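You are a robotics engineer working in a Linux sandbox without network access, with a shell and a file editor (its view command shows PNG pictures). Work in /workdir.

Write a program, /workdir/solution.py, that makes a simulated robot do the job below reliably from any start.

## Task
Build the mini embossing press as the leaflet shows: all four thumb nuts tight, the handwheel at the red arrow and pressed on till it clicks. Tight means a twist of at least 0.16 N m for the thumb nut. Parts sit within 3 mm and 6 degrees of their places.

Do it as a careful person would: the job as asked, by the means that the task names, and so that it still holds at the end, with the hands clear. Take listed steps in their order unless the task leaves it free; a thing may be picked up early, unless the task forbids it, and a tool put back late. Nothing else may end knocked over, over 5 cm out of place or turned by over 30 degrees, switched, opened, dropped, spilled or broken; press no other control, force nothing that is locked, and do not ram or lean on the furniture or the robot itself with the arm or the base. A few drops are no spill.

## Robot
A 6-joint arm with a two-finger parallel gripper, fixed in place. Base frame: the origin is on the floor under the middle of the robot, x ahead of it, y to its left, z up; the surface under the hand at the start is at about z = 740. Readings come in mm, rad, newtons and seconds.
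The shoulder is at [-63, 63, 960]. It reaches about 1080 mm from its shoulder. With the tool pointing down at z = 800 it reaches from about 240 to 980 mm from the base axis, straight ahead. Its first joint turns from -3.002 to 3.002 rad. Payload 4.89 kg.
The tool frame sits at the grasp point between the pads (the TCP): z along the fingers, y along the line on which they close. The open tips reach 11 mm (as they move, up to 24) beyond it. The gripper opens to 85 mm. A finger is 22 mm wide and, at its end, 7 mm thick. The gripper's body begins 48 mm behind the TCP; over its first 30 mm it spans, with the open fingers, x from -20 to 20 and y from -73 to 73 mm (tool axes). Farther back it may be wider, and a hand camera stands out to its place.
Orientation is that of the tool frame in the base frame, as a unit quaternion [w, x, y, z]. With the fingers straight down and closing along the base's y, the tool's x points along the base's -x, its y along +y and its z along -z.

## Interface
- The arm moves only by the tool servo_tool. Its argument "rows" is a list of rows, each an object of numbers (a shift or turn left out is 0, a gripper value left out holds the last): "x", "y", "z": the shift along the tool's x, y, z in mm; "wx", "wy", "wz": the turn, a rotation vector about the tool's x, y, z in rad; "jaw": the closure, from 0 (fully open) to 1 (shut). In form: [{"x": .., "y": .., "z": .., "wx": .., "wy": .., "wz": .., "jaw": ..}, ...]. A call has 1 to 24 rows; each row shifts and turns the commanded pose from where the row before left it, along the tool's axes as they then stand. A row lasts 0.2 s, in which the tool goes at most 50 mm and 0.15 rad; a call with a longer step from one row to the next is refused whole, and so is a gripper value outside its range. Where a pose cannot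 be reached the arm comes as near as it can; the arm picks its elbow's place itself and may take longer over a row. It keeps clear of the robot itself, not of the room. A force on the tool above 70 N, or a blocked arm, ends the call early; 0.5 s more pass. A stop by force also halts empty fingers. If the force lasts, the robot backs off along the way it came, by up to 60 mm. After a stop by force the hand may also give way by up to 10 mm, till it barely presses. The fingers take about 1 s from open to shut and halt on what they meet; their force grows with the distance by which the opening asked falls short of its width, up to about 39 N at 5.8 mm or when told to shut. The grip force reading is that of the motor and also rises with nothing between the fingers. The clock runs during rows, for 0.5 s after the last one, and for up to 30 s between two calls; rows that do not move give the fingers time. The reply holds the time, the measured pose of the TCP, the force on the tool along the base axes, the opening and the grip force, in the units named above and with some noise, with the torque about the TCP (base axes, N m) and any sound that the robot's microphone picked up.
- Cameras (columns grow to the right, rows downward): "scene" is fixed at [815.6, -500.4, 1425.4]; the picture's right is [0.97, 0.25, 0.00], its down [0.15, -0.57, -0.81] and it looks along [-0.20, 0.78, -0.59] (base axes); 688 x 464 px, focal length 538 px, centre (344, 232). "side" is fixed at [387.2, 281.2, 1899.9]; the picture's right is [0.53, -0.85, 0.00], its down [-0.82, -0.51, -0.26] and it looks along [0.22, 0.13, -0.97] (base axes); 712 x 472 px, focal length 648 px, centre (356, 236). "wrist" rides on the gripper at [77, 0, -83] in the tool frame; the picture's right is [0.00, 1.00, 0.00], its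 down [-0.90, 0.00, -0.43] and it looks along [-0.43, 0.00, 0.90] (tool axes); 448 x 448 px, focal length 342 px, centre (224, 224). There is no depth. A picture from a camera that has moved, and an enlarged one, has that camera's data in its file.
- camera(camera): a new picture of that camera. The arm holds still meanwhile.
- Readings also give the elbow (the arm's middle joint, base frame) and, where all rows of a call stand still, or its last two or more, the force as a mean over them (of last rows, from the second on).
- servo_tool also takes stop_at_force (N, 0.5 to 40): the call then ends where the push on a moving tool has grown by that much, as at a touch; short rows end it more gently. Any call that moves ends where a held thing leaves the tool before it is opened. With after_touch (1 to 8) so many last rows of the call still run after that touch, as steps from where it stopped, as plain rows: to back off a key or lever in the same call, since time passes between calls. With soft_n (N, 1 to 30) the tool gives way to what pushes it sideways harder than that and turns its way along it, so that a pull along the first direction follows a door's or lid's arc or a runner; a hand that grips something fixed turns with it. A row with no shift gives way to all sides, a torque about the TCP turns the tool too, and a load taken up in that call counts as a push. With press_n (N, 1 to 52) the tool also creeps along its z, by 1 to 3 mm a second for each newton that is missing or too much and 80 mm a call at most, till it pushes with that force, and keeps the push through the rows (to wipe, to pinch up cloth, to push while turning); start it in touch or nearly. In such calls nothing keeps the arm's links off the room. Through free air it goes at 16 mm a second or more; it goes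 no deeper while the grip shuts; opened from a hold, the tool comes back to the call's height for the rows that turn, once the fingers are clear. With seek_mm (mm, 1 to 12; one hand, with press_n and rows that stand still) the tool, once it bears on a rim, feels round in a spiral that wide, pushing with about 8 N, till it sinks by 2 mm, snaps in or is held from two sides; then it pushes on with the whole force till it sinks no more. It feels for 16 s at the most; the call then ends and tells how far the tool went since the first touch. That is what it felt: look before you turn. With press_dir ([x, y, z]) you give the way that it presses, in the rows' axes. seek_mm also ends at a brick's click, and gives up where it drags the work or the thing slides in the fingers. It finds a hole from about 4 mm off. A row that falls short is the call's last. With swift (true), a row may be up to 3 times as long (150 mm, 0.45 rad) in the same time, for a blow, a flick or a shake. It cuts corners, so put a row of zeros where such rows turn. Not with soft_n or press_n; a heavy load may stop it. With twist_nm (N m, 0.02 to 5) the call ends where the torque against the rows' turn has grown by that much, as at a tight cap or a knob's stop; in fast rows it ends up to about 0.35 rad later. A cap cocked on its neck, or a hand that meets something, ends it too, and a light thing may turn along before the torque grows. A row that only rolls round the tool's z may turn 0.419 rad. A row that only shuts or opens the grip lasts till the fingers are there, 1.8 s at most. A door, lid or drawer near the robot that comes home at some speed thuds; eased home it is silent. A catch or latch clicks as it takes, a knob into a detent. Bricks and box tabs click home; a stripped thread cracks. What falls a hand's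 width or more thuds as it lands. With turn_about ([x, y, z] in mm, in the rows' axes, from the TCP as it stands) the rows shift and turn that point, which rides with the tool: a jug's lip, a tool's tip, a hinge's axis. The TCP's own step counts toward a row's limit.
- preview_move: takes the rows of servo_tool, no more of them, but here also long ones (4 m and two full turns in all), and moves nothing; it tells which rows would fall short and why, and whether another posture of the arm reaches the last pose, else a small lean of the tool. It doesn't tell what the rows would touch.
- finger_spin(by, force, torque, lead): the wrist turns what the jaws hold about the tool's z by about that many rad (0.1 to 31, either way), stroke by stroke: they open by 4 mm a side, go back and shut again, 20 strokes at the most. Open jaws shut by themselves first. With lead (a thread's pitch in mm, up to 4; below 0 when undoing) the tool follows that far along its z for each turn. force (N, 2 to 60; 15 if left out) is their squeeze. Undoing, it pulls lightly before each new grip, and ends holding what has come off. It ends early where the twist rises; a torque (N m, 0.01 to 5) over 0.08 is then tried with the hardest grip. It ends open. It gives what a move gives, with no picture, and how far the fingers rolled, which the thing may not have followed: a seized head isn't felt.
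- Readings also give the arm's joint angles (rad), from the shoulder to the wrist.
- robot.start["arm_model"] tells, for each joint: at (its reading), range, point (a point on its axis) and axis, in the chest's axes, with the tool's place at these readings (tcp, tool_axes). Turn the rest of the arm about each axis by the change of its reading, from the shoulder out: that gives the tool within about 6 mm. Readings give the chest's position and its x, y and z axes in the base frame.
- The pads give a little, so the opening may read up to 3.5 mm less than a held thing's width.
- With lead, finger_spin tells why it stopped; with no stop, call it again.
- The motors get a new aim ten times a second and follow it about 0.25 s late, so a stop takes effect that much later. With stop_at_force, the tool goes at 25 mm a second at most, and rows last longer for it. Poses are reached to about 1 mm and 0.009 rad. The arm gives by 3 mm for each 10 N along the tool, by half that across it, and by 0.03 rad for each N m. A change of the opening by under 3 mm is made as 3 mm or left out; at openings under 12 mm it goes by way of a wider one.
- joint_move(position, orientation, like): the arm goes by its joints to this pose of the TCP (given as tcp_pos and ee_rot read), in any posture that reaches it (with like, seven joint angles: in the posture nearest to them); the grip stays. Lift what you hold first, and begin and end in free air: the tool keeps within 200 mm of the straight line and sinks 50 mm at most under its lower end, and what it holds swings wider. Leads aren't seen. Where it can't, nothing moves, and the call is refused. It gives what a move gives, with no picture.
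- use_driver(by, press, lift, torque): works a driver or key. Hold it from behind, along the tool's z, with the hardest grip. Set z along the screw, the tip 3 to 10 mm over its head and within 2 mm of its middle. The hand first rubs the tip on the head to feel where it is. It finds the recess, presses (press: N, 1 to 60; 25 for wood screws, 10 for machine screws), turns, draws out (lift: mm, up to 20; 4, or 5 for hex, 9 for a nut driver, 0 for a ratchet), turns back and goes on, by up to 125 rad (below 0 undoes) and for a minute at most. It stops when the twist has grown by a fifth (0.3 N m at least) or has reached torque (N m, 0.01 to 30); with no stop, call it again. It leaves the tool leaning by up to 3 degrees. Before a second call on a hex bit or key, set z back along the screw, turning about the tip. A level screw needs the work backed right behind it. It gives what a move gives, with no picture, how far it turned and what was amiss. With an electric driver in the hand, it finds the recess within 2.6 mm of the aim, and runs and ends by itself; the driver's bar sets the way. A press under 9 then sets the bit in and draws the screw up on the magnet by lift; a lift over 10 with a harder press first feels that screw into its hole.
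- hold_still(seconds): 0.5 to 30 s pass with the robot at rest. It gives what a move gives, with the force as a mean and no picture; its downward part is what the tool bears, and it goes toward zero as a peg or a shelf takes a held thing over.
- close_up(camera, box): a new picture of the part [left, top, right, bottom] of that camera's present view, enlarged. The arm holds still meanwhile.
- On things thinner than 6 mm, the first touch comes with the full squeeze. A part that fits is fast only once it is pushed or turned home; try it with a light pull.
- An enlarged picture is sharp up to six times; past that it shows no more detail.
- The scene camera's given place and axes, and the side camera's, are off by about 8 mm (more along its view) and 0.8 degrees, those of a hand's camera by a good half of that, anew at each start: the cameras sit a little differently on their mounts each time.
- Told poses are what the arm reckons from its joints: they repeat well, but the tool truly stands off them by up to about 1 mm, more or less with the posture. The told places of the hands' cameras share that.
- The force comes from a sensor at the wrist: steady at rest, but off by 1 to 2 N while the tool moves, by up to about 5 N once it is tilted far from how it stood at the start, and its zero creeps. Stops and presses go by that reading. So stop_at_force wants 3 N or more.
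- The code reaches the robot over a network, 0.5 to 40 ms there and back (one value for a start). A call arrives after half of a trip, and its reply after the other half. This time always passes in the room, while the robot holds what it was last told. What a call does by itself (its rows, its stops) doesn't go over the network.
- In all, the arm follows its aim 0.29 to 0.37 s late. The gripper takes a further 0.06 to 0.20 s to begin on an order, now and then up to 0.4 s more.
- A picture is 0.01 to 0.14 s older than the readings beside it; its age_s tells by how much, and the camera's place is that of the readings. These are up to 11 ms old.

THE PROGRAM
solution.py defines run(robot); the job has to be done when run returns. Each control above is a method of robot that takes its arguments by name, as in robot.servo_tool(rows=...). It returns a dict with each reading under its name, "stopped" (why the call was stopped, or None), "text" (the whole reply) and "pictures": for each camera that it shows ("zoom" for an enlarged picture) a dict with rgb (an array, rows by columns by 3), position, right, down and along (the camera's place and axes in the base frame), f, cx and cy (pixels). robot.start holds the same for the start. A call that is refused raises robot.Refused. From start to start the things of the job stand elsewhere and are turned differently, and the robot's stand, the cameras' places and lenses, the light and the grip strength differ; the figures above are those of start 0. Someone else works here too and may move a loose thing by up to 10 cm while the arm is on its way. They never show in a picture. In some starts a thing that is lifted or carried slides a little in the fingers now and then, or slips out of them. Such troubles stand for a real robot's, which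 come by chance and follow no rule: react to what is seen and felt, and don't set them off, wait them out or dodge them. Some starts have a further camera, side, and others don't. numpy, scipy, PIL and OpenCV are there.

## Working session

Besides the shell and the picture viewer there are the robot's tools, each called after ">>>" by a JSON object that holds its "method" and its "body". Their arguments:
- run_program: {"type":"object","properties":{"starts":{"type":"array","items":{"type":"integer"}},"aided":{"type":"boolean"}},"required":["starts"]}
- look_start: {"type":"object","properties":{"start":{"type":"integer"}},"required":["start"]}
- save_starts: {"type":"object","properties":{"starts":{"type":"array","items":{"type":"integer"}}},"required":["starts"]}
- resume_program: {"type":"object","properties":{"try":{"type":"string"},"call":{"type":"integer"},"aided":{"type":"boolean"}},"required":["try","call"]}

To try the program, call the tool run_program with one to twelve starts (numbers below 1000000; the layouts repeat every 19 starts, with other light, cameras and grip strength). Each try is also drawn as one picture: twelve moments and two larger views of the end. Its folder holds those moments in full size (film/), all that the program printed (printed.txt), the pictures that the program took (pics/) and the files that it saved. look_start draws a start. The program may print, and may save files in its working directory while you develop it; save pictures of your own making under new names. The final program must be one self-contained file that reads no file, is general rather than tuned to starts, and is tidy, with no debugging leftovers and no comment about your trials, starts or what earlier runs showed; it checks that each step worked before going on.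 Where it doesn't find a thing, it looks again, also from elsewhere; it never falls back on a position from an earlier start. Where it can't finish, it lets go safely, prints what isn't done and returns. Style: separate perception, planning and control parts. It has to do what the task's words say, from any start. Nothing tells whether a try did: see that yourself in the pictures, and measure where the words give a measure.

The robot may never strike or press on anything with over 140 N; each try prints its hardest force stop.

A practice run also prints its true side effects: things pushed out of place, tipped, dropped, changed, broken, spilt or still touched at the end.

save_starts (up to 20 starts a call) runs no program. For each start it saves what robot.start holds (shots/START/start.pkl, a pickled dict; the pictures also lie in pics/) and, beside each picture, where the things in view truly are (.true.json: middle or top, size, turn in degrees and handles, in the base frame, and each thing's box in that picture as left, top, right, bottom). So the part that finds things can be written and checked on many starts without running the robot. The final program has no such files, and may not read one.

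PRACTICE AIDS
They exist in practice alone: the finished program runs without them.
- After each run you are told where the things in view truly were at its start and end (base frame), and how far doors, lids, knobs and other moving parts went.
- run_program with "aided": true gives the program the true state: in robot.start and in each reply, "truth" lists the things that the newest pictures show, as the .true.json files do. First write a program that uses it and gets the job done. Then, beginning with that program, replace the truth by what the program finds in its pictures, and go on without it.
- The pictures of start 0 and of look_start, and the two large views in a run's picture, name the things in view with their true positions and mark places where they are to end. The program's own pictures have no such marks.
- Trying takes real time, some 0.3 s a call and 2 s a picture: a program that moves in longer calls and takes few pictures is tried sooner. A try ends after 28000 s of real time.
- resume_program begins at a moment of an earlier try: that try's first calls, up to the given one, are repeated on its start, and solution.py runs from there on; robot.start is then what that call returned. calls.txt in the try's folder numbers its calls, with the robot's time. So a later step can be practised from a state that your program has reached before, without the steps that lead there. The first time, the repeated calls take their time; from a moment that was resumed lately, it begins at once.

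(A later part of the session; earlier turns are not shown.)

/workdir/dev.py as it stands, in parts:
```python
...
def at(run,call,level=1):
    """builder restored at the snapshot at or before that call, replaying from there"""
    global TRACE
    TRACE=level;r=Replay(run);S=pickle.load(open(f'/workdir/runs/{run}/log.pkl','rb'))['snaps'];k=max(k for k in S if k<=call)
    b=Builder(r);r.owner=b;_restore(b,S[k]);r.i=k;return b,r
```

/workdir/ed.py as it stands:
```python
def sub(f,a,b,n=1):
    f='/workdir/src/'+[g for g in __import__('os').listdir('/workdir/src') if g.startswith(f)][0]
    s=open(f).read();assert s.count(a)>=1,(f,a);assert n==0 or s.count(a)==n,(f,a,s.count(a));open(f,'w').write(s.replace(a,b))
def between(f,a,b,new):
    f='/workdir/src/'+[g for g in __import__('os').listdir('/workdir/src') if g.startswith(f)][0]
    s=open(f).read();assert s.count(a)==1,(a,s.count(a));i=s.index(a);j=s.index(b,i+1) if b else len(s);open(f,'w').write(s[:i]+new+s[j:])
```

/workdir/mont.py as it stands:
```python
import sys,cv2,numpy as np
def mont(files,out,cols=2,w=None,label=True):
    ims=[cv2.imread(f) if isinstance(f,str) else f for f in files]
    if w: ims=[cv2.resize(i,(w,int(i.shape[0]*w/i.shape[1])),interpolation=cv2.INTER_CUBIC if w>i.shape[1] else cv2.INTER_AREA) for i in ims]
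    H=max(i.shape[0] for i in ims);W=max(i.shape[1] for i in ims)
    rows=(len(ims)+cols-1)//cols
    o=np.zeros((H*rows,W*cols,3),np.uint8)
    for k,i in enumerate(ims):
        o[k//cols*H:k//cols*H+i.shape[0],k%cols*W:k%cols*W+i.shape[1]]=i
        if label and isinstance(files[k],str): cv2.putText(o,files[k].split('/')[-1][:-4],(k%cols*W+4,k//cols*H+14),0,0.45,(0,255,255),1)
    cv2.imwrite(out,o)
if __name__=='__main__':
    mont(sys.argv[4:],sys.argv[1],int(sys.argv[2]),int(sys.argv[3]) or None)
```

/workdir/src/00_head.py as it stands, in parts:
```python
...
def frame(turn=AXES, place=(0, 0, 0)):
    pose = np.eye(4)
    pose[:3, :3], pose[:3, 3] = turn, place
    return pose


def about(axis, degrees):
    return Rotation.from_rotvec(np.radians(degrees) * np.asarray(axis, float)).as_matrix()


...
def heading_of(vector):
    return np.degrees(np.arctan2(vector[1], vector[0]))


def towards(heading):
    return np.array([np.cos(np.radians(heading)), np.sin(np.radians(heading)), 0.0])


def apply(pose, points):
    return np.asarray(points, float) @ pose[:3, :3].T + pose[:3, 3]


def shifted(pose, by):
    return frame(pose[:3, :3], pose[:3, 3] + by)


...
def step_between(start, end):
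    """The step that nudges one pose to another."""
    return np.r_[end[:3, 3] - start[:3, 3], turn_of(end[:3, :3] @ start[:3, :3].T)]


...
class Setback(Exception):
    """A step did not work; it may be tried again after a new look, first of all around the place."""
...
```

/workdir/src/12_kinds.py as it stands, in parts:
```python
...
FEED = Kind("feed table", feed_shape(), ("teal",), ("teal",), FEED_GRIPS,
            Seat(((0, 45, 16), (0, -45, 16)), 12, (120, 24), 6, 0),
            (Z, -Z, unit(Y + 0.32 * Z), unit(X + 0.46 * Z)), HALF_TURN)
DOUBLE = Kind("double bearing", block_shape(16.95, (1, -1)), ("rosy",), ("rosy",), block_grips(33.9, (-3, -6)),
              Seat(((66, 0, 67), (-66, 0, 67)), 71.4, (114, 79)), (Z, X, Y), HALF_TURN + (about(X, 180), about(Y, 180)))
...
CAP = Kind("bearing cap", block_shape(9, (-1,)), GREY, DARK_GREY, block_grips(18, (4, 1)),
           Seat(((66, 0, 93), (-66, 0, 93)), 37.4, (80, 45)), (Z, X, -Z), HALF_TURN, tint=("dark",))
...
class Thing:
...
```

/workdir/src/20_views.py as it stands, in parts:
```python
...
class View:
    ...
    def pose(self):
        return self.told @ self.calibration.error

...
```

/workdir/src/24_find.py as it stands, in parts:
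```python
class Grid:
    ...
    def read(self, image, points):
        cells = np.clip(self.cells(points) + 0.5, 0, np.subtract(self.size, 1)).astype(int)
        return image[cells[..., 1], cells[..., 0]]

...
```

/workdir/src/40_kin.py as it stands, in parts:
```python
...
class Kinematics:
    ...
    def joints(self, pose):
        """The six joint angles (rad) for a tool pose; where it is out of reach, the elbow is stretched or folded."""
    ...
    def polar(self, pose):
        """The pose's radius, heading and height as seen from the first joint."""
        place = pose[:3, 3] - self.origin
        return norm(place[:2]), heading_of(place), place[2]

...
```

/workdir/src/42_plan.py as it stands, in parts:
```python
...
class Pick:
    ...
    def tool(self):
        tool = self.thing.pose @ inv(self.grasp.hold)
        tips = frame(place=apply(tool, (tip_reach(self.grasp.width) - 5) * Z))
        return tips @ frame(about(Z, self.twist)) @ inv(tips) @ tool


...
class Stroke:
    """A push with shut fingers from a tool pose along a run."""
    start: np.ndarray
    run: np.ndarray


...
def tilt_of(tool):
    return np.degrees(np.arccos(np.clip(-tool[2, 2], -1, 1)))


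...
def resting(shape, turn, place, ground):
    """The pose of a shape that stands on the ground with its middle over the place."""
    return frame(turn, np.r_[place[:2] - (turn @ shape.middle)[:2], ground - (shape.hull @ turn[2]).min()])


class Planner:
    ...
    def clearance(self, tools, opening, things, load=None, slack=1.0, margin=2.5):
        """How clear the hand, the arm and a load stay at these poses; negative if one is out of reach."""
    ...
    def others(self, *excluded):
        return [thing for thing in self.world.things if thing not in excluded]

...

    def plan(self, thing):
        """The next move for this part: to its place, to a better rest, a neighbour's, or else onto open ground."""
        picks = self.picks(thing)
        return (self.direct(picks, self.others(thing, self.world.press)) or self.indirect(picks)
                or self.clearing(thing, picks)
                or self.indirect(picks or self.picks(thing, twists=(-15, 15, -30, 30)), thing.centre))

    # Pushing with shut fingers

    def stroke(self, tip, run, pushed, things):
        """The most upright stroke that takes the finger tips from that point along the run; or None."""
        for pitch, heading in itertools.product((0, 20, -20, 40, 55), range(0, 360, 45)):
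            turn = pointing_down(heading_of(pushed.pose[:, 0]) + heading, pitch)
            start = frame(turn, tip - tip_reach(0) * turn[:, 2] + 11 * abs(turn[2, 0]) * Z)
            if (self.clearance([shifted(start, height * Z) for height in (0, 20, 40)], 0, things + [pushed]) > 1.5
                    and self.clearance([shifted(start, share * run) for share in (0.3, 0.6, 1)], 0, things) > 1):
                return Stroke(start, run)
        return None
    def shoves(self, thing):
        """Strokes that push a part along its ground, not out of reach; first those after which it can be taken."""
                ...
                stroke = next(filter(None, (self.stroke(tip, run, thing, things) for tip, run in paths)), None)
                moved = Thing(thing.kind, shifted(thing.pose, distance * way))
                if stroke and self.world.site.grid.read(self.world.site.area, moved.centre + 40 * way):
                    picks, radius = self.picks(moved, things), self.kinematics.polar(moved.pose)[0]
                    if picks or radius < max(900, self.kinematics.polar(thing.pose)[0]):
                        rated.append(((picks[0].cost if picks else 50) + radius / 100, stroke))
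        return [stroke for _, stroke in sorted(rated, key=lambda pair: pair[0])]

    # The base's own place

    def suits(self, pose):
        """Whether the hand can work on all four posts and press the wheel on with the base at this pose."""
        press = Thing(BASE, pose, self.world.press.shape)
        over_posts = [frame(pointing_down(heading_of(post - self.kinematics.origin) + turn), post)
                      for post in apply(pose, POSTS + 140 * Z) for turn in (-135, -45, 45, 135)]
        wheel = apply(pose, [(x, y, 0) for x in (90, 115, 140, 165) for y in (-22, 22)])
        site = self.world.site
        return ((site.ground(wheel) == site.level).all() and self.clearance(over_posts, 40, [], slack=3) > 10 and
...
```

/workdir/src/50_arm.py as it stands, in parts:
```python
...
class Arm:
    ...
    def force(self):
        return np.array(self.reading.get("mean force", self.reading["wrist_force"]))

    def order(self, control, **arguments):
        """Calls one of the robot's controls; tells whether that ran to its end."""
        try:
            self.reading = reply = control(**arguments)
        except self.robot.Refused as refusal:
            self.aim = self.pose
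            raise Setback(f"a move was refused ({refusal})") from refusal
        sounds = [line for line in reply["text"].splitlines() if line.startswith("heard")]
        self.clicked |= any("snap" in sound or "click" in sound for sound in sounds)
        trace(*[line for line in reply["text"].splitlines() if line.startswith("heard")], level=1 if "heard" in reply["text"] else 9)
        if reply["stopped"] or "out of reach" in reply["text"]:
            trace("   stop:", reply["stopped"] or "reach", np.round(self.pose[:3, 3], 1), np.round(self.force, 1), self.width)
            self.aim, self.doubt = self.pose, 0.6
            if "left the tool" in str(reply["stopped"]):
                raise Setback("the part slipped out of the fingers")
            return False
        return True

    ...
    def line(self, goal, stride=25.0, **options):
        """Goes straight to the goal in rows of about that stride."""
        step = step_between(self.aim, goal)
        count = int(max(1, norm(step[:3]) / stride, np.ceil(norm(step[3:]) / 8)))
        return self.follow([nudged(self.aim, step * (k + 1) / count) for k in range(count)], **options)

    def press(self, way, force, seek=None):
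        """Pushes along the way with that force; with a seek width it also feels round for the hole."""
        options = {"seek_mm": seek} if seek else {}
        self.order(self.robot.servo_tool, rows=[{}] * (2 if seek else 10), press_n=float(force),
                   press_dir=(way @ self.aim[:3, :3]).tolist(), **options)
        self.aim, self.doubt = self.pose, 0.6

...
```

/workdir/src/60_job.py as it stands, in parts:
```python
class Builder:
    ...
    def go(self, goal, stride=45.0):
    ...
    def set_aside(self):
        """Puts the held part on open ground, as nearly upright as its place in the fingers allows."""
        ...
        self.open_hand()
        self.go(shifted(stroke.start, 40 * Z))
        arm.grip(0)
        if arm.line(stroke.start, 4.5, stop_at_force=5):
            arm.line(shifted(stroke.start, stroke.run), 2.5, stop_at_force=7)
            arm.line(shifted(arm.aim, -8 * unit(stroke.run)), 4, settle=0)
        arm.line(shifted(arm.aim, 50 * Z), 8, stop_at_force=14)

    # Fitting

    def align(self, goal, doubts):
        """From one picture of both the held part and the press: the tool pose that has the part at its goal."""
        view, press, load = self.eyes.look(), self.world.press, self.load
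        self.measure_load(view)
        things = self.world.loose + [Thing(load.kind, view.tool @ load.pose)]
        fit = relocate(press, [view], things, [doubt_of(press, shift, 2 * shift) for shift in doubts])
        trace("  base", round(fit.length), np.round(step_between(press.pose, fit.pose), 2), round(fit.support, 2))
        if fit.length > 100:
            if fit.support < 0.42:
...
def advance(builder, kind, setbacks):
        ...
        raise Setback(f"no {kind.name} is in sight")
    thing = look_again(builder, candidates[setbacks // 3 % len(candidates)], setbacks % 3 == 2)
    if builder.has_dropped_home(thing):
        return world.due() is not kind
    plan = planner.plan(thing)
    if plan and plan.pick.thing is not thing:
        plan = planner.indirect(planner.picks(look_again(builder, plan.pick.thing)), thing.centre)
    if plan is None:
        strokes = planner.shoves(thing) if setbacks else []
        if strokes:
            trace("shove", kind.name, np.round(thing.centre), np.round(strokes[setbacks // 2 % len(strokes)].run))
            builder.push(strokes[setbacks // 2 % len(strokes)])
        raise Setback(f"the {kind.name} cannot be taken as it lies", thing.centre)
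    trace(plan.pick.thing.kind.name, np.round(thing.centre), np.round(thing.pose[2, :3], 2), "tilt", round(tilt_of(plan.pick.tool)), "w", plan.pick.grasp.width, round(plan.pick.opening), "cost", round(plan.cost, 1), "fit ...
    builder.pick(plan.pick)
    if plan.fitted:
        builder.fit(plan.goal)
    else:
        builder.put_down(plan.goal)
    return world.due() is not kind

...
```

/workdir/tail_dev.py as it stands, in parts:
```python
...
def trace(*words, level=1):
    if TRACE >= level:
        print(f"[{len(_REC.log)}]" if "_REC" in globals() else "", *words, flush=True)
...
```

>>> {"method": "run_program", "body": {"starts": [141,143,144,145,146,150,151,152,153,154,155,156]}}

```text
start 141: the program ran to its end; ended at 1675 s after 581 calls; force stops 0; side effects: none; picture: runs/037_start141/film.png
truly, at the start (base frame, mm): press base middle [661.0, 443.0, 801.0], turned -16.0 degrees; foot bearing middle [375.0, 425.0, 765.0], turned 159.0 degrees; foot bearing middle [503.0, 613.0, 765.0], turned 133.0 degrees; double bearing middle [405.0, 507.0, 765.0], turned 23.0 degrees; double bearing middle [611.0, 625.0, 761.0], turned 160.0 degrees; bearing cap middle [317.0, 469.0, 756.0], turned 81.0 degrees; bearing cap middle [483.0, 739.0, 753.0], turned 80.0 degrees; long drive roller middle [723.0, 69.0, 763.0], turned 44.0 degrees; short idle roller middle [753.0, 119.0, 763.0], turned 44.0 degrees; feed table middle [862.0, 281.0, 779.0], turned -143.0 degrees; feed table middle [1024.0, 300.0, 771.0], turned 115.0 degrees; handle plate middle [779.0, 199.0, 776.0], turned -46.0 degrees; thumb nut middle [248.0, 544.0, 755.0], turned -103.0 degrees; thumb nut middle [338.0, 607.0, 755.0], turned -135.0 degrees; thumb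 nut middle [382.0, 627.0, 755.0], turned -144.0 degrees; thumb nut middle [434.0, 653.0, 755.0], turned -163.0 degrees
truly, at the end (base frame, mm): press base middle [663.0, 442.0, 801.0], turned -125.0 degrees; foot bearing middle [702.0, 496.0, 773.0], turned 55.0 degrees; foot bearing middle [625.0, 389.0, 773.0], turned 55.0 degrees; double bearing middle [702.0, 496.0, 807.0], turned -125.0 degrees; double bearing middle [624.0, 388.0, 807.0], turned 55.0 degrees; bearing cap middle [701.0, 497.0, 833.0], turned 55.0 degrees; bearing cap middle [624.0, 389.0, 833.0], turned 55.0 degrees; long drive roller middle [655.0, 431.0, 789.0], turned 145.0 degrees; short idle roller middle [663.0, 443.0, 823.0], turned 145.0 degrees; feed table middle [626.0, 468.0, 787.0], turned -125.0 degrees; feed table middle [699.0, 416.0, 787.0], turned 55.0 degrees; handle plate middle [664.0, 442.0, 860.0], turned -125.0 degrees; thumb nut middle [646.0, 373.0, 856.0], turned -62.0 degrees; thumb nut middle [723.0, 480.0, 856.0], turned -124.0 degrees; thumb nut middle [602.0, 404.0, 856.0], turned 64.0 degrees; thumb nut middle [679.0, 512.0, 856.0], turned -64.0 degrees
The press is built.
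real s 1758 cpu 140 calls 581 pictures 172

start 143: the program ran to its end; ended at 1597 s after 556 calls; force stops 0; side effects: none; picture: runs/037_start143/film.png
truly, at the start (base frame, mm): press base middle [631.0, 412.0, 801.0], turned -130.0 degrees; foot bearing middle [339.0, 363.0, 763.0], turned 83.0 degrees; foot bearing middle [527.0, 524.0, 765.0], turned 50.0 degrees; double bearing middle [357.0, 518.0, 765.0], turned -13.0 degrees; double bearing middle [476.0, 676.0, 762.0], turned -59.0 degrees; bearing cap middle [394.0, 425.0, 757.0], turned 101.0 degrees; bearing cap middle [534.0, 632.0, 749.0], turned -179.0 degrees; long drive roller middle [667.0, 54.0, 763.0], turned 41.0 degrees; short idle roller middle [700.0, 103.0, 763.0], turned 41.0 degrees; feed table middle [799.0, 269.0, 779.0], turned -49.0 degrees; feed table middle [944.0, 310.0, 771.0], turned -51.0 degrees; handle plate middle [729.0, 181.0, 776.0], turned -49.0 degrees; thumb nut middle [200.0, 508.0, 751.0], turned -44.0 degrees; thumb nut middle [292.0, 579.0, 755.0], turned -134.0 degrees; thumb nut middle [329.0, 609.0, 755.0], turned -47.0 degrees; thumb nut middle [386.0, 647.0, 755.0], turned 26.0 degrees
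truly, at the end (base frame, mm): press base middle [631.0, 412.0, 801.0], turned -130.0 degrees; foot bearing middle [674.0, 463.0, 773.0], turned 50.0 degrees; foot bearing middle [589.0, 361.0, 773.0], turned 50.0 degrees; double bearing middle [589.0, 361.0, 807.0], turned -130.0 degrees; double bearing middle [674.0, 463.0, 807.0], turned -130.0 degrees; bearing cap middle [674.0, 463.0, 833.0], turned 51.0 degrees; bearing cap middle [589.0, 361.0, 833.0], turned -130.0 degrees; long drive roller middle [623.0, 402.0, 789.0], turned 140.0 degrees; short idle roller middle [632.0, 413.0, 823.0], turned 140.0 degrees; feed table middle [597.0, 441.0, 787.0], turned -130.0 degrees; feed table middle [666.0, 384.0, 787.0], turned -130.0 degrees; handle plate middle [631.0, 412.0, 860.0], turned -130.0 degrees; thumb nut middle [609.0, 344.0, 856.0], turned -28.0 degrees; thumb nut middle [694.0, 445.0, 856.0], turned 50.0 degrees; thumb nut middle [568.0, 379.0, 856.0], turned -10.0 degrees; thumb nut middle [653.0, 480.0, 856.0], turned 103.0 degrees
The press is built.
real s 1833 cpu 138 calls 556 pictures 164

start 144: the program ran to its end; ended at 1681 s after 596 calls; force stops 0; side effects: none; picture: runs/037_start144/film.png
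truly, at the start (base frame, mm): press base middle [764.0, 472.0, 801.0], turned -130.0 degrees; foot bearing middle [420.0, 439.0, 765.0], turned 7.0 degrees; foot bearing middle [596.0, 611.0, 765.0], turned -132.0 degrees; double bearing middle [425.0, 529.0, 765.0], turned -44.0 degrees; double bearing middle [549.0, 736.0, 762.0], turned 111.0 degrees; bearing cap middle [508.0, 632.0, 757.0], turned -144.0 degrees; bearing cap middle [654.0, 695.0, 749.0], turned 57.0 degrees; long drive roller middle [774.0, 116.0, 763.0], turned 45.0 degrees; short idle roller middle [803.0, 167.0, 763.0], turned 45.0 degrees; feed table middle [891.0, 340.0, 779.0], turned -45.0 degrees; feed table middle [1011.0, 246.0, 779.0], turned 120.0 degrees; handle plate middle [827.0, 248.0, 776.0], turned -45.0 degrees; thumb nut middle [320.0, 631.0, 755.0], turned 44.0 degrees; thumb nut middle [389.0, 634.0, 755.0], turned 137.0 degrees; thumb nut middle [410.0, 683.0, 755.0], turned -134.0 degrees; thumb nut middle [527.0, 792.0, 747.0], turned -55.0 degrees
truly, at the end (base frame, mm): press base middle [728.0, 460.0, 801.0], turned -130.0 degrees; foot bearing middle [771.0, 511.0, 773.0], turned -130.0 degrees; foot bearing middle [685.0, 410.0, 773.0], turned -131.0 degrees; double bearing middle [771.0, 511.0, 807.0], turned -130.0 degrees; double bearing middle [684.0, 410.0, 807.0], turned -130.0 degrees; bearing cap middle [685.0, 411.0, 833.0], turned -130.0 degrees; bearing cap middle [771.0, 510.0, 833.0], turned 50.0 degrees; long drive roller middle [719.0, 450.0, 789.0], turned 139.0 degrees; short idle roller middle [728.0, 460.0, 823.0], turned 139.0 degrees; feed table middle [693.0, 489.0, 787.0], turned -130.0 degrees; feed table middle [762.0, 431.0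, 787.0], turned 50.0 degrees; handle plate middle [728.0, 460.0, 860.0], turned -131.0 degrees; thumb nut middle [705.0, 393.0, 856.0], turned 104.0 degrees; thumb nut middle [750.0, 528.0, 856.0], turned -122.0 degrees; thumb nut middle [664.0, 428.0, 856.0], turned -79.0 degrees; thumb nut middle [791.0, 493.0, 856.0], turned -18.0 degrees
The press is built.
real s 1734 cpu 137 calls 596 pictures 173

start 145: the program ran to its end; ended at 1648 s after 581 calls; force stops 0; side effects: none; picture: runs/037_start145/film.png
truly, at the start (base frame, mm): press base middle [607.0, 500.0, 801.0], turned 71.0 degrees; foot bearing middle [270.0, 450.0, 765.0], turned -120.0 degrees; foot bearing middle [426.0, 586.0, 765.0], turned -45.0 degrees; double bearing middle [216.0, 514.0, 765.0], turned -2.0 degrees; double bearing middle [515.0, 663.0, 757.0], turned -18.0 degrees; bearing cap middle [348.0, 510.0, 757.0], turned -48.0 degrees; bearing cap middle [375.0, 776.0, 754.0], turned -84.0 degrees; long drive roller middle [624.0, 124.0, 763.0], turned 45.0 degrees; short idle roller middle [654.0, 175.0, 763.0], turned 45.0 degrees; feed table middle [731.0, 369.0, 779.0], turned -101.0 degrees; feed table middle [901.0, 309.0, 771.0], turned -31.0 degrees; handle plate middle [678.0, 255.0, 776.0], turned -45.0 degrees; thumb nut middle [184.0, 597.0, 755.0], turned -135.0 degrees; thumb nut middle [226.0, 622.0, 755.0], turned 83.0 degrees; thumb nut middle [293.0, 696.0, 755.0], turned 56.0 degrees; thumb nut middle [321.0, 732.0, 755.0], turned -135.0 degrees
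truly, at the end (base frame, mm): press base middle [606.0, 499.0, 801.0], turned -160.0 degrees; foot bearing middle [668.0, 522.0, 773.0], turned -160.0 degrees; foot bearing middle [545.0, 476.0, 773.0], turned -160.0 degrees; double bearing middle [544.0, 476.0, 807.0], turned -159.0 degrees; double bearing middle [668.0, 522.0, 807.0], turned -159.0 degrees; bearing cap middle [668.0, 522.0, 833.0], turned 21.0 degrees; bearing cap middle [543.0, 476.0, 833.0], turned 20.0 degrees; long drive roller middle [593.0, 494.0, 789.0], turned 110.0 degrees; short idle roller middle [607.0, 499.0, 823.0], turned 110.0 degrees; feed table middle [590.0, 541.0, 787.0], turned 21.0 degrees; feed table middle [621.0, 456.0, 787.0], turned -160.0 degrees; handle plate middle [606.0, 499.0, 860.0], turned -160.0 degrees; thumb nut middle [677.0, 496.0, 856.0], turned 21.0 degrees; thumb nut middle [553.0, 450.0, 856.0], turned -47.0 degrees; thumb nut middle [535.0, 501.0, 856.0], turned -121.0 degrees; thumb nut middle [658.0, 547.0, 856.0], turned 80.0 degrees
Setback: the foot bearing is not where it was.
The press is built.
real s 1721 cpu 135 calls 581 pictures 170

start 146: the program ran to its end; ended at 442 s after 224 calls; force stops 0; side effects: none; picture: runs/037_start146/film.png
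truly, at the start (base frame, mm): press base middle [746.0, 488.0, 801.0], turned 163.0 degrees; foot bearing middle [455.0, 509.0, 765.0], turned -150.0 degrees; foot bearing middle [567.0, 619.0, 765.0], turned -108.0 degrees; double bearing middle [409.0, 430.0, 762.0], turned -98.0 degrees; double bearing middle [659.0, 689.0, 757.0], turned 160.0 degrees; bearing cap middle [389.0, 576.0, 757.0], turned -45.0 degrees; bearing cap middle [509.0, 680.0, 757.0], turned 117.0 degrees; long drive roller middle [774.0, 116.0, 763.0], turned 45.0 degrees; short idle roller middle [803.0, 167.0, 763.0], turned 45.0 degrees; feed table middle [891.0, 339.0, 779.0], turned -45.0 degrees; feed table middle [1067.0, 343.0, 771.0], turned -65.0 degrees; handle plate middle [827.0, 247.0, 776.0], turned -45.0 degrees; thumb nut middle [354.0, 596.0, 755.0], turned -21.0 degrees; thumb nut middle [373.0, 668.0, 755.0], turned 131.0 degrees; thumb nut middle [399.0, 730.0, 752.0], turned -127.0 degrees; thumb nut middle [464.0, 733.0, 755.0], turned -135.0 degrees
truly, at the end (base frame, mm): press base middle [722.0, 465.0, 801.0], turned -157.0 degrees; foot bearing middle [783.0, 491.0, 773.0], turned 23.0 degrees; foot bearing middle [662.0, 440.0, 773.0], turned -157.0 degrees; double bearing middle [409.0, 430.0, 762.0], turned -98.0 degrees; double bearing middle [659.0, 689.0, 757.0], turned 160.0 degrees; bearing cap middle [389.0, 576.0, 757.0], turned -45.0 degrees; bearing cap middle [509.0, 680.0, 757.0], turned 117.0 degrees; long drive roller middle [709.0, 459.0, 789.0], turned 113.0 degrees; short idle roller middle [803.0, 167.0, 763.0], turned 45.0 degrees; feed table middle [705.0, 506.0, 787.0], turned -157.0 degrees; feed table middle [1134.0, 411.0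, 771.0], turned -64.0 degrees; handle plate middle [827.0, 247.0, 776.0], turned -45.0 degrees; thumb nut middle [354.0, 596.0, 755.0], turned -22.0 degrees; thumb nut middle [373.0, 668.0, 755.0], turned 131.0 degrees; thumb nut middle [399.0, 730.0, 752.0], turned -127.0 degrees; thumb nut middle [464.0, 733.0, 755.0], turned -135.0 degrees
Setback: the feed table is not where it was.
Setback: the feed table cannot be taken as it lies.
Setback: the feed table cannot be taken as it lies.
Setback: the feed table cannot be taken as it lies.
Setback: the feed table cannot be taken as it lies.
Setback: the feed table cannot be taken as it lies.
Setback: the feed table cannot be taken as it lies.
Stopped: the feed table could not be fitted.
Not fitted: 1 x feed table, 2 x double bearing, 1 x short idle roller, 2 x bearing cap, 1 x handle plate, 4 x thumb nut, 1 x handwheel.
real s 688 cpu 130 calls 224 pictures 79

start 150: the program ran to its end; ended at 1736 s after 646 calls; force stops 0; side effects: none; picture: runs/037_start150/film.png
truly, at the start (base frame, mm): press base middle [706.0, 397.0, 801.0], turned -44.0 degrees; foot bearing middle [438.0, 385.0, 765.0], turned -45.0 degrees; foot bearing middle [614.0, 499.0, 763.0], turned -107.0 degrees; double bearing middle [407.0, 479.0, 765.0], turned 170.0 degrees; double bearing middle [576.0, 570.0, 762.0], turned -28.0 degrees; bearing cap middle [382.0, 328.0, 755.0], turned 25.0 degrees; bearing cap middle [517.0, 682.0, 749.0], turned 112.0 degrees; long drive roller middle [738.0, 10.0, 763.0], turned 45.0 degrees; short idle roller middle [768.0, 61.0, 763.0], turned 45.0 degrees; feed table middle [803.0, 271.0, 779.0], turned -53.0 degrees; feed table middle [992.0, 185.0, 775.0],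 turned -1.0 degrees; handle plate middle [792.0, 141.0, 776.0], turned -45.0 degrees; thumb nut middle [296.0, 477.0, 755.0], turned 158.0 degrees; thumb nut middle [313.0, 548.0, 755.0], turned -23.0 degrees; thumb nut middle [402.0, 577.0, 755.0], turned -156.0 degrees; thumb nut middle [429.0, 626.0, 755.0], turned -135.0 degrees
truly, at the end (base frame, mm): press base middle [704.0, 397.0, 801.0], turned -144.0 degrees; foot bearing middle [757.0, 436.0, 773.0], turned 36.0 degrees; foot bearing middle [650.0, 358.0, 773.0], turned -144.0 degrees; double bearing middle [757.0, 436.0, 807.0], turned 36.0 degrees; double bearing middle [650.0, 358.0, 807.0], turned -144.0 degrees; bearing cap middle [650.0, 358.0, 833.0], turned 37.0 degrees; bearing cap middle [758.0, 436.0, 833.0], turned 36.0 degrees; long drive roller middle [693.0, 389.0, 789.0], turned 126.0 degrees; short idle roller middle [704.0, 397.0, 823.0], turned 126.0 degrees; feed table middle [730.0, 360.0, 787.0], turned -144.0 degrees; feed table middle [677.0, 433.0, 787.0], turned 36.0 degrees; handle plate middle [704.0, 397.0, 860.0], turned -144.0 degrees; thumb nut middle [666.0, 336.0, 856.0], turned -114.0 degrees; thumb nut middle [741.0, 458.0, 856.0], turned -23.0 degrees; thumb nut middle [773.0, 414.0, 856.0], turned -135.0 degrees; thumb nut middle [634.0, 380.0, 856.0], turned -46.0 degrees
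Setback: the part slipped out of the fingers.
Setback: the part slipped out of the fingers.
Setback: the part slipped out of the fingers.
The press is built.
real s 1759 cpu 165 calls 646 pictures 197

start 151: the program ran to its end; ended at 1672 s after 638 calls; force stops 0; side effects: none; picture: runs/037_start151/film.png
truly, at the start (base frame, mm): press base middle [711.0, 494.0, 801.0], turned -154.0 degrees; foot bearing middle [295.0, 545.0, 765.0], turned -58.0 degrees; foot bearing middle [517.0, 591.0, 765.0], turned 53.0 degrees; double bearing middle [328.0, 502.0, 765.0], turned 119.0 degrees; double bearing middle [553.0, 659.0, 749.0], turned -135.0 degrees; bearing cap middle [358.0, 613.0, 757.0], turned -129.0 degrees; bearing cap middle [486.0, 737.0, 754.0], turned 155.0 degrees; long drive roller middle [703.0, 116.0, 763.0], turned 45.0 degrees; short idle roller middle [733.0, 167.0, 763.0], turned 45.0 degrees; feed table middle [820.0, 340.0, 779.0], turned -45.0 degrees; feed table middle [1068.0, 331.0, 771.0], turned 120.0 degrees; handle plate middle [757.0, 248.0, 776.0], turned -45.0 degrees; thumb nut middle [208.0, 567.0, 749.0], turned -34.0 degrees; thumb nut middle [256.0, 586.0, 755.0], turned -66.0 degrees; thumb nut middle [348.0, 687.0, 755.0], turned -135.0 degrees; thumb nut middle [393.0, 733.0, 755.0], turned -135.0 degrees
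truly, at the end (base frame, mm): press base middle [699.0, 494.0, 801.0], turned -154.0 degrees; foot bearing middle [759.0, 523.0, 773.0], turned 26.0 degrees; foot bearing middle [639.0, 465.0, 773.0], turned 26.0 degrees; double bearing middle [640.0, 465.0, 807.0], turned -154.0 degrees; double bearing middle [759.0, 523.0, 807.0], turned 26.0 degrees; bearing cap middle [758.0, 523.0, 833.0], turned -155.0 degrees; bearing cap middle [640.0, 465.0, 833.0], turned 26.0 degrees; long drive roller middle [687.0, 488.0, 789.0], turned 116.0 degrees; short idle roller middle [699.0, 494.0, 823.0], turned 116.0 degrees; feed table middle [719.0, 454.0, 787.0], turned -154.0 degrees; feed table middle [679.0, 534.0, 787.0], turned 26.0 degrees; handle plate middle [699.0, 494.0, 860.0], turned -154.0 degrees; thumb nut middle [770.0, 499.0, 856.0], turned -131.0 degrees; thumb nut middle [652.0, 441.0, 856.0], turned -3.0 degrees; thumb nut middle [746.0, 547.0, 856.0], turned -86.0 degrees; thumb nut middle [628.0, 489.0, 856.0], turned -85.0 degrees
Setback: the feed table is not where it was.
The press is built.
real s 1726 cpu 144 calls 638 pictures 185

start 152: the program ran to its end; ended at 1858 s after 686 calls; force stops 0; side effects: none; picture: runs/037_start152/film.png
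truly, at the start (base frame, mm): press base middle [682.0, 397.0, 801.0], turned 69.0 degrees; foot bearing middle [486.0, 443.0, 765.0], turned -64.0 degrees; foot bearing middle [570.0, 516.0, 765.0], turned -45.0 degrees; double bearing middle [325.0, 420.0, 749.0], turned -135.0 degrees; double bearing middle [527.0, 559.0, 765.0], turned -45.0 degrees; bearing cap middle [463.0, 535.0, 757.0], turned -135.0 degrees; bearing cap middle [598.0, 632.0, 753.0], turned -65.0 degrees; long drive roller middle [753.0, 36.0, 763.0], turned 49.0 degrees; short idle roller middle [779.0, 89.0, 763.0], turned 49.0 degrees; feed table middle [833.0, 290.0, 779.0], turned -170.0 degrees; feed table middle [1047.0, 321.0, 771.0], turned -102.0 degrees; handle plate middle [798.0, 171.0, 776.0], turned -41.0 degrees; thumb nut middle [353.0, 528.0, 755.0], turned -152.0 degrees; thumb nut middle [373.0, 571.0, 755.0], turned -135.0 degrees; thumb nut middle [418.0, 617.0, 755.0], turned -135.0 degrees; thumb nut middle [482.0, 673.0, 755.0], turned 48.0 degrees
truly, at the end (base frame, mm): press base middle [681.0, 397.0, 801.0], turned -151.0 degrees; foot bearing middle [739.0, 429.0, 773.0], turned -151.0 degrees; foot bearing middle [623.0, 365.0, 773.0], turned -151.0 degrees; double bearing middle [740.0, 429.0, 807.0], turned -151.0 degrees; double bearing middle [624.0, 364.0, 807.0], turned -151.0 degrees; bearing cap middle [623.0, 365.0, 833.0], turned -151.0 degrees; bearing cap middle [739.0, 429.0, 833.0], turned 29.0 degrees; long drive roller middle [670.0, 390.0, 789.0], turned -61.0 degrees; short idle roller middle [681.0, 397.0, 823.0], turned 119.0 degrees; feed table middle [703.0, 357.0, 787.0], turned -151.0 degrees; feed table middle [660.0, 436.0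, 787.0], turned 29.0 degrees; handle plate middle [681.0, 397.0, 860.0], turned -151.0 degrees; thumb nut middle [611.0, 388.0, 856.0], turned -63.0 degrees; thumb nut middle [726.0, 452.0, 856.0], turned 97.0 degrees; thumb nut middle [637.0, 341.0, 856.0], turned -53.0 degrees; thumb nut middle [752.0, 405.0, 856.0], turned -110.0 degrees
Setback: the part slipped out of the fingers.
Setback: the foot bearing is not where it was.
Setback: the part slipped out of the fingers.
The press is built.
real s 1910 cpu 183 calls 686 pictures 208

start 153: the program ran to its end; ended at 1639 s after 592 calls; force stops 0; side effects: none; picture: runs/037_start153/film.png
truly, at the start (base frame, mm): press base middle [670.0, 483.0, 801.0], turned -74.0 degrees; foot bearing middle [403.0, 530.0, 765.0], turned 130.0 degrees; foot bearing middle [534.0, 622.0, 765.0], turned -45.0 degrees; double bearing middle [353.0, 579.0, 765.0], turned 50.0 degrees; double bearing middle [611.0, 701.0, 761.0], turned 165.0 degrees; bearing cap middle [259.0, 586.0, 754.0], turned -113.0 degrees; bearing cap middle [475.0, 700.0, 757.0], turned -65.0 degrees; long drive roller middle [738.0, 152.0, 763.0], turned 45.0 degrees; short idle roller middle [768.0, 203.0, 763.0], turned 45.0 degrees; feed table middle [871.0, 358.0, 779.0], turned 102.0 degrees; feed table middle [1010.0, 289.0, 778.0], turned 16.0 degrees; handle plate middle [792.0, 283.0, 776.0], turned -45.0 degrees; thumb nut middle [286.0, 664.0, 755.0], turned 15.0 degrees; thumb nut middle [348.0, 673.0, 755.0], turned 40.0 degrees; thumb nut middle [421.0, 728.0, 755.0], turned 76.0 degrees; thumb nut middle [555.0, 743.0, 747.0], turned -172.0 degrees
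truly, at the end (base frame, mm): press base middle [668.0, 483.0, 801.0], turned -116.0 degrees; foot bearing middle [698.0, 542.0, 773.0], turned 64.0 degrees; foot bearing middle [639.0, 423.0, 773.0], turned -116.0 degrees; double bearing middle [639.0, 423.0, 807.0], turned 64.0 degrees; double bearing middle [698.0, 542.0, 807.0], turned -116.0 degrees; bearing cap middle [639.0, 424.0, 833.0], turned -116.0 degrees; bearing cap middle [698.0, 542.0, 833.0], turned -116.0 degrees; long drive roller middle [663.0, 471.0, 789.0], turned 154.0 degrees; short idle roller middle [669.0, 483.0, 823.0], turned -26.0 degrees; feed table middle [628.0, 503.0, 787.0], turned -116.0 degrees; feed table middle [709.0, 463.0, 787.0], turned 63.0 degrees; handle plate middle [669.0, 483.0, 860.0], turned 64.0 degrees; thumb nut middle [663.0, 412.0, 856.0], turned 74.0 degrees; thumb nut middle [673.0, 554.0, 856.0], turned 97.0 degrees; thumb nut middle [722.0, 530.0, 856.0], turned 89.0 degrees; thumb nut middle [615.0, 436.0, 856.0], turned 161.0 degrees
Setback: the feed table is not where it was.
The press is built.
real s 1713 cpu 137 calls 592 pictures 175

start 154: the program ran to its end; ended at 1762 s after 634 calls; force stops 0; side effects: none; picture: runs/037_start154/film.png
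truly, at the start (base frame, mm): press base middle [758.0, 346.0, 801.0], turned -119.0 degrees; foot bearing middle [492.0, 334.0, 765.0], turned 164.0 degrees; foot bearing middle [616.0, 469.0, 765.0], turned 60.0 degrees; double bearing middle [367.0, 356.0, 765.0], turned 96.0 degrees; double bearing middle [527.0, 488.0, 765.0], turned -45.0 degrees; bearing cap middle [451.0, 468.0, 757.0], turned -52.0 degrees; bearing cap middle [440.0, 576.0, 757.0], turned -136.0 degrees; long drive roller middle [774.0, -25.0, 763.0], turned 45.0 degrees; short idle roller middle [803.0, 26.0, 763.0], turned 45.0 degrees; feed table middle [891.0, 198.0, 779.0], turned -45.0 degrees; feed table middle [1026.0, 113.0, 779.0], turned -172.0 degrees; handle plate middle [827.0, 106.0, 776.0], turned -45.0 degrees; thumb nut middle [328.0, 455.0, 755.0], turned -135.0 degrees; thumb nut middle [356.0, 523.0, 755.0], turned -17.0 degrees; thumb nut middle [404.0, 548.0, 755.0], turned 103.0 degrees; thumb nut middle [556.0, 660.0, 747.0], turned 80.0 degrees
truly, at the end (base frame, mm): press base middle [759.0, 346.0, 801.0], turned -128.0 degrees; foot bearing middle [800.0, 399.0, 773.0], turned 52.0 degrees; foot bearing middle [719.0, 294.0, 773.0], turned 52.0 degrees; double bearing middle [718.0, 294.0, 807.0], turned 52.0 degrees; double bearing middle [800.0, 399.0, 807.0], turned -128.0 degrees; bearing cap middle [800.0, 398.0, 833.0], turned -129.0 degrees; bearing cap middle [718.0, 294.0, 833.0], turned -128.0 degrees; long drive roller middle [751.0, 336.0, 789.0], turned 142.0 degrees; short idle roller middle [759.0, 347.0, 823.0], turned 142.0 degrees; feed table middle [723.0, 374.0, 787.0], turned -128.0 degrees; feed table middle [794.0, 318.0, 787.0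], turned 51.0 degrees; handle plate middle [759.0, 346.0, 860.0], turned -128.0 degrees; thumb nut middle [739.0, 278.0, 856.0], turned -98.0 degrees; thumb nut middle [778.0, 415.0, 856.0], turned 53.0 degrees; thumb nut middle [821.0, 381.0, 856.0], turned 121.0 degrees; thumb nut middle [696.0, 311.0, 856.0], turned 83.0 degrees
Setback: the part slipped out of the fingers.
The press is built.
real s 1789 cpu 156 calls 634 pictures 188

start 155: the program ran to its end; ended at 1643 s after 611 calls; force stops 0; side effects: none; picture: runs/037_start155/film.png
truly, at the start (base frame, mm): press base middle [571.0, 442.0, 801.0], turned 27.0 degrees; foot bearing middle [397.0, 486.0, 765.0], turned 147.0 degrees; foot bearing middle [505.0, 594.0, 757.0], turned -130.0 degrees; double bearing middle [242.0, 370.0, 749.0], turned -118.0 degrees; double bearing middle [412.0, 670.0, 762.0], turned 125.0 degrees; bearing cap middle [323.0, 484.0, 757.0], turned -31.0 degrees; bearing cap middle [322.0, 636.0, 757.0], turned -151.0 degrees; long drive roller middle [620.0, 41.0, 763.0], turned 45.0 degrees; short idle roller middle [650.0, 92.0, 763.0], turned 45.0 degrees; feed table middle [736.0, 265.0, 779.0], turned -45.0 degrees; feed table middle [1001.0, 309.0, 771.0], turned -119.0 degrees; handle plate middle [673.0, 173.0, 776.0], turned -45.0 degrees; thumb nut middle [158.0, 494.0, 755.0], turned 34.0 degrees; thumb nut middle [246.0, 560.0, 755.0], turned -159.0 degrees; thumb nut middle [277.0, 617.0, 755.0], turned -135.0 degrees; thumb nut middle [347.0, 695.0, 755.0], turned 82.0 degrees
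truly, at the end (base frame, mm): press base middle [571.0, 442.0, 801.0], turned -43.0 degrees; foot bearing middle [618.0, 397.0, 773.0], turned 137.0 degrees; foot bearing middle [522.0, 488.0, 773.0], turned -43.0 degrees; double bearing middle [522.0, 488.0, 807.0], turned 137.0 degrees; double bearing middle [619.0, 397.0, 807.0], turned 137.0 degrees; bearing cap middle [618.0, 397.0, 833.0], turned 137.0 degrees; bearing cap middle [522.0, 488.0, 833.0], turned 137.0 degrees; long drive roller middle [580.0, 433.0, 789.0], turned -133.0 degrees; short idle roller middle [571.0, 442.0, 823.0], turned 47.0 degrees; feed table middle [601.0, 475.0, 787.0], turned 137.0 degrees; feed table middle [540.0, 410.0, 787.0], turned 137.0 degrees; handle plate middle [571.0, 442.0, 860.0], turned 136.0 degrees; thumb nut middle [600.0, 377.0, 856.0], turned 48.0 degrees; thumb nut middle [541.0, 507.0, 856.0], turned -73.0 degrees; thumb nut middle [637.0, 417.0, 856.0], turned -35.0 degrees; thumb nut middle [504.0, 468.0, 856.0], turned -102.0 degrees
The press is built.
real s 1746 cpu 143 calls 611 pictures 176

start 156: the program ran to its end; ended at 1608 s after 579 calls; force stops 0; side effects: none; picture: runs/037_start156/film.png
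truly, at the start (base frame, mm): press base middle [499.0, 425.0, 801.0], turned -44.0 degrees; foot bearing middle [261.0, 436.0, 765.0], turned -107.0 degrees; foot bearing middle [414.0, 589.0, 765.0], turned 14.0 degrees; double bearing middle [246.0, 556.0, 765.0], turned -93.0 degrees; double bearing middle [469.0, 673.0, 757.0], turned 138.0 degrees; bearing cap middle [159.0, 483.0, 756.0], turned 115.0 degrees; bearing cap middle [303.0, 646.0, 757.0], turned -43.0 degrees; long drive roller middle [572.0, 71.0, 763.0], turned 44.0 degrees; short idle roller middle [602.0, 121.0, 763.0], turned 44.0 degrees; feed table middle [665.0, 328.0, 779.0], turned 101.0 degrees; feed table middle [965.0, 316.0, 771.0], turned 83.0 degrees; handle plate middle [628.0, 201.0, 776.0], turned -46.0 degrees; thumb nut middle [127.0, 528.0, 755.0], turned 161.0 degrees; thumb nut middle [192.0, 613.0, 755.0], turned -133.0 degrees; thumb nut middle [236.0, 660.0, 755.0], turned -133.0 degrees; thumb nut middle [300.0, 724.0, 755.0], turned -159.0 degrees
truly, at the end (base frame, mm): press base middle [487.0, 437.0, 801.0], turned -44.0 degrees; foot bearing middle [534.0, 392.0, 773.0], turned -44.0 degrees; foot bearing middle [439.0, 484.0, 773.0], turned 136.0 degrees; double bearing middle [534.0, 392.0, 807.0], turned -44.0 degrees; double bearing middle [439.0, 484.0, 807.0], turned 136.0 degrees; bearing cap middle [439.0, 483.0, 833.0], turned -44.0 degrees; bearing cap middle [534.0, 391.0, 833.0], turned 136.0 degrees; long drive roller middle [497.0, 428.0, 789.0], turned -134.0 degrees; short idle roller middle [487.0, 437.0, 823.0], turned 46.0 degrees; feed table middle [518.0, 469.0, 787.0], turned -44.0 degrees; feed table middle [456.0, 405.0, 787.0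], turned 135.0 degrees; handle plate middle [487.0, 438.0, 860.0], turned -44.0 degrees; thumb nut middle [515.0, 372.0, 856.0], turned -160.0 degrees; thumb nut middle [458.0, 502.0, 856.0], turned 176.0 degrees; thumb nut middle [553.0, 411.0, 856.0], turned 55.0 degrees; thumb nut middle [421.0, 464.0, 856.0], turned 100.0 degrees
Setback: the feed table is not where it was.
The press is built.
real s 1683 cpu 141 calls 579 pictures 168
```

```bash
cd /workdir && cp -r src old/src_037 && grep -n "SNAP\|Setback\|feed" runs/037_start146/trace.txt | sed -n 6,24p | cut -c1-160 && cat > e5.py <<'EOF'
from ed import *
sub('42','''    """A push with shut fingers from a tool pose along a run."""
    start: np.ndarray
    run: np.ndarray
''','''    """A sweep of the tool from a pose along a run: with shut fingers, or with the part of a pick for a rake."""
    start: np.ndarray
    run: np.ndarray
    rake: Pick = None
''')
sub('42','''    # The base's own place
''','''    def raking(self, thing):
        """A stroke that draws a part in from beyond the fingers' reach, with a block that is held aslant; or None."""
        def length(pick):
            return apply(pick.grasp.hold, pick.thing.shape.hull)[:, 2].max()

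        radius, heading, _ = self.kinematics.polar(frame(place=thing.centre))
        blocks = [other for other in self.others(thing) if other.kind in (DOUBLE, CAP) and radius > 1000]
        picks = [pick for block in blocks for pick in self.picks(block) if tilt_of(pick.tool) > 40]
        top, run = apply(thing.pose, thing.shape.hull)[:, 2].max(), -80 * towards(heading)
        for beyond in (15, 5, -5, -15, -22):
            for pick in sorted(picks, key=lambda pick: pick.cost - length(pick))[:12]:
                turn = about(Z, heading) @ about(Y, 10) @ about(Z, -heading_of(pick.tool[:, 2])) @ pick.tool[:3, :3]
                block = Thing(pick.thing.kind, pick.grasp.hold)
                corners = apply(frame(turn) @ block.pose, block.shape.hull)
                edge = corners[corners[:, 2] < corners[:, 2].min() + 2].mean(0)
                start = frame(turn, np.r_[(thing.centre + beyond * towards(heading))[:2], top + 8] - edge)
                tools = [shifted(start, share * run - 25 * Z) for share in (0, 0.5, 1)]
                if self.clearance(tools, pick.grasp.width, self.others(thing, pick.thing), block, 0.5) > 3:
                    return Stroke(start, run, pick)
        return None

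    # The base's own place
''')
sub('42','    # Pushing with shut fingers\n','    # Pushing and raking\n')
between('50','    def press(self, way, force, seek=None):','        self.aim, self.doubt = self.pose, 0.6\n\n    def grip','''    def press(self, way, force, seek=None, run=(0, 0, 0)):
        """Pushes along the way with that force, going along the run; with a seek width it feels round for the hole."""
        options, count = ({"seek_mm": seek}, 2) if seek else ({}, 10)
        row = dict(zip("xyz", (run @ self.aim[:3, :3] / count).tolist()))
        self.order(self.robot.servo_tool, rows=[row] * count, press_n=float(force),
                   press_dir=(way @ self.aim[:3, :3]).tolist(), **options)
''')
sub('60','''    # Pushing

''','''    # Pushing and raking

''')
sub('60','''    # Fitting

''','''    def rake(self, stroke):
        """Bears down lightly on a far part with a block in the fingers, draws it in, and puts the block away."""
        arm = self.arm
        self.pick(stroke.rake)
        self.go(shifted(stroke.start, 10 * Z), 30)
        unloaded = arm.force[2]
        arm.line(shifted(stroke.start, -25 * Z), 1.5, stop_at_force=3.5)
        for _ in range(2):
            arm.press(-Z, max(unloaded + 3, 1), run=stroke.run / 2)
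            trace("  raked", np.round(step_between(stroke.start, arm.pose)), np.round(arm.force, 1), unloaded)
        arm.line(shifted(arm.aim, (stroke.start[2, 3] + 25 - arm.aim[2, 3]) * Z), 8)
        self.set_aside()

    def stir(self, thing, attempt):
        """Moves a part that cannot be taken as it lies, if there is a way."""
        stroke = self.planner.raking(thing)
        strokes = [stroke] if stroke else self.planner.shoves(thing)
        trace("stir", thing.kind.name, np.round(thing.centre), len(strokes), bool(stroke))
        if strokes:
            (self.rake if stroke else self.push)(strokes[attempt % len(strokes)])

    # Fitting

''')
between('60','        strokes = planner.shoves(thing) if setbacks else []','        raise Setback(f"the {kind.name} cannot be taken as it lies"','''        if setbacks:
            builder.stir(thing, setbacks // 2)
''')
EOF
python e5.py; cat > t77.py <<'EOF'
exec(open('dev.py').read())
b,r=at('037_start146',224,1);w=b.world;P=b.planner
feed=next(t for t in w.loose if t.kind is FEED);print(feed.centre,P.kinematics.polar(frame(place=feed.centre)))
o=P.kinematics.origin
for rad in (1150,1160,1170,1180):
    feed.pose=resting(FEED.shape,feed.pose[:3,:3],o+rad*towards(21),w.site.level)
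    t=time.time();s=P.raking(feed)
    print(rad,round(time.time()-t,1),s and (s.rake.thing.kind.name,s.rake.thing.centre,tilt_of(s.rake.tool),s.rake.cost,tilt_of(s.start),s.start[2,0],P.kinematics.polar(s.start),P.kinematics.joints(s.start),apply(s.rake.grasp.hold,s.rake.thing.shape.hull).max(0)))
EOF
python t77.py
```

```text
58:[183] SNAP
59:[188] feed table [1067.  343.  770.] [ 0. -0.  1.] tilt 35 w 6 24 cost 20.2 put [620. 304. 739.]
62:Setback: the feed table is not where it was.
64:[201] SNAP
65:Setback: the feed table cannot be taken as it lies.
67:[205] SNAP
68:[207]   astray feed table [(array([1134.,  411.,  769.]), array([ 0., -0.,  1.]), np.False_)]
69:Setback: the feed table cannot be taken as it lies.
71:[209] SNAP
72:Setback: the feed table cannot be taken as it lies.
74:[213] SNAP
75:Setback: the feed table cannot be taken as it lies.
77:[217] SNAP
78:[219]   astray feed table [(array([1134.,  411.,  769.]), array([ 0., -0.,  1.]), np.False_)]
79:Setback: the feed table cannot be taken as it lies.
81:[221] SNAP
82:Setback: the feed table cannot be taken as it lies.
83:Stopped: the feed table could not be fitted.
84:Not fitted: 1 x feed table, 2 x double bearing, 1 x short idle roller, 2 x bearing cap, 1 x handle plate, 4 x thumb nut, 1 x handwheel.
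[1134.58  410.77  769.11] (np.float64(1150.6429036224197), np.float64(20.921063917694298), np.float64(-190.99103265809242))
1150 3.4 ('double bearing', array([408.73, 430.07, 761.11]), np.float64(54.273398111760656), np.float64(8.120136958173505), np.float64(44.27339811176065), np.float64(0.6862868954710323), (np.float64(1062.773822016271), np.float64(20.418890706318525), np.float64(-98.01996008915125)), array([0.2 , 1.45, 0.23, 2.45, 1.46, 2.84]), array([40.6 ,  8.87, 83.84]))
1160 3.4 None
1170 3.4 None
1180 3.6 None
```

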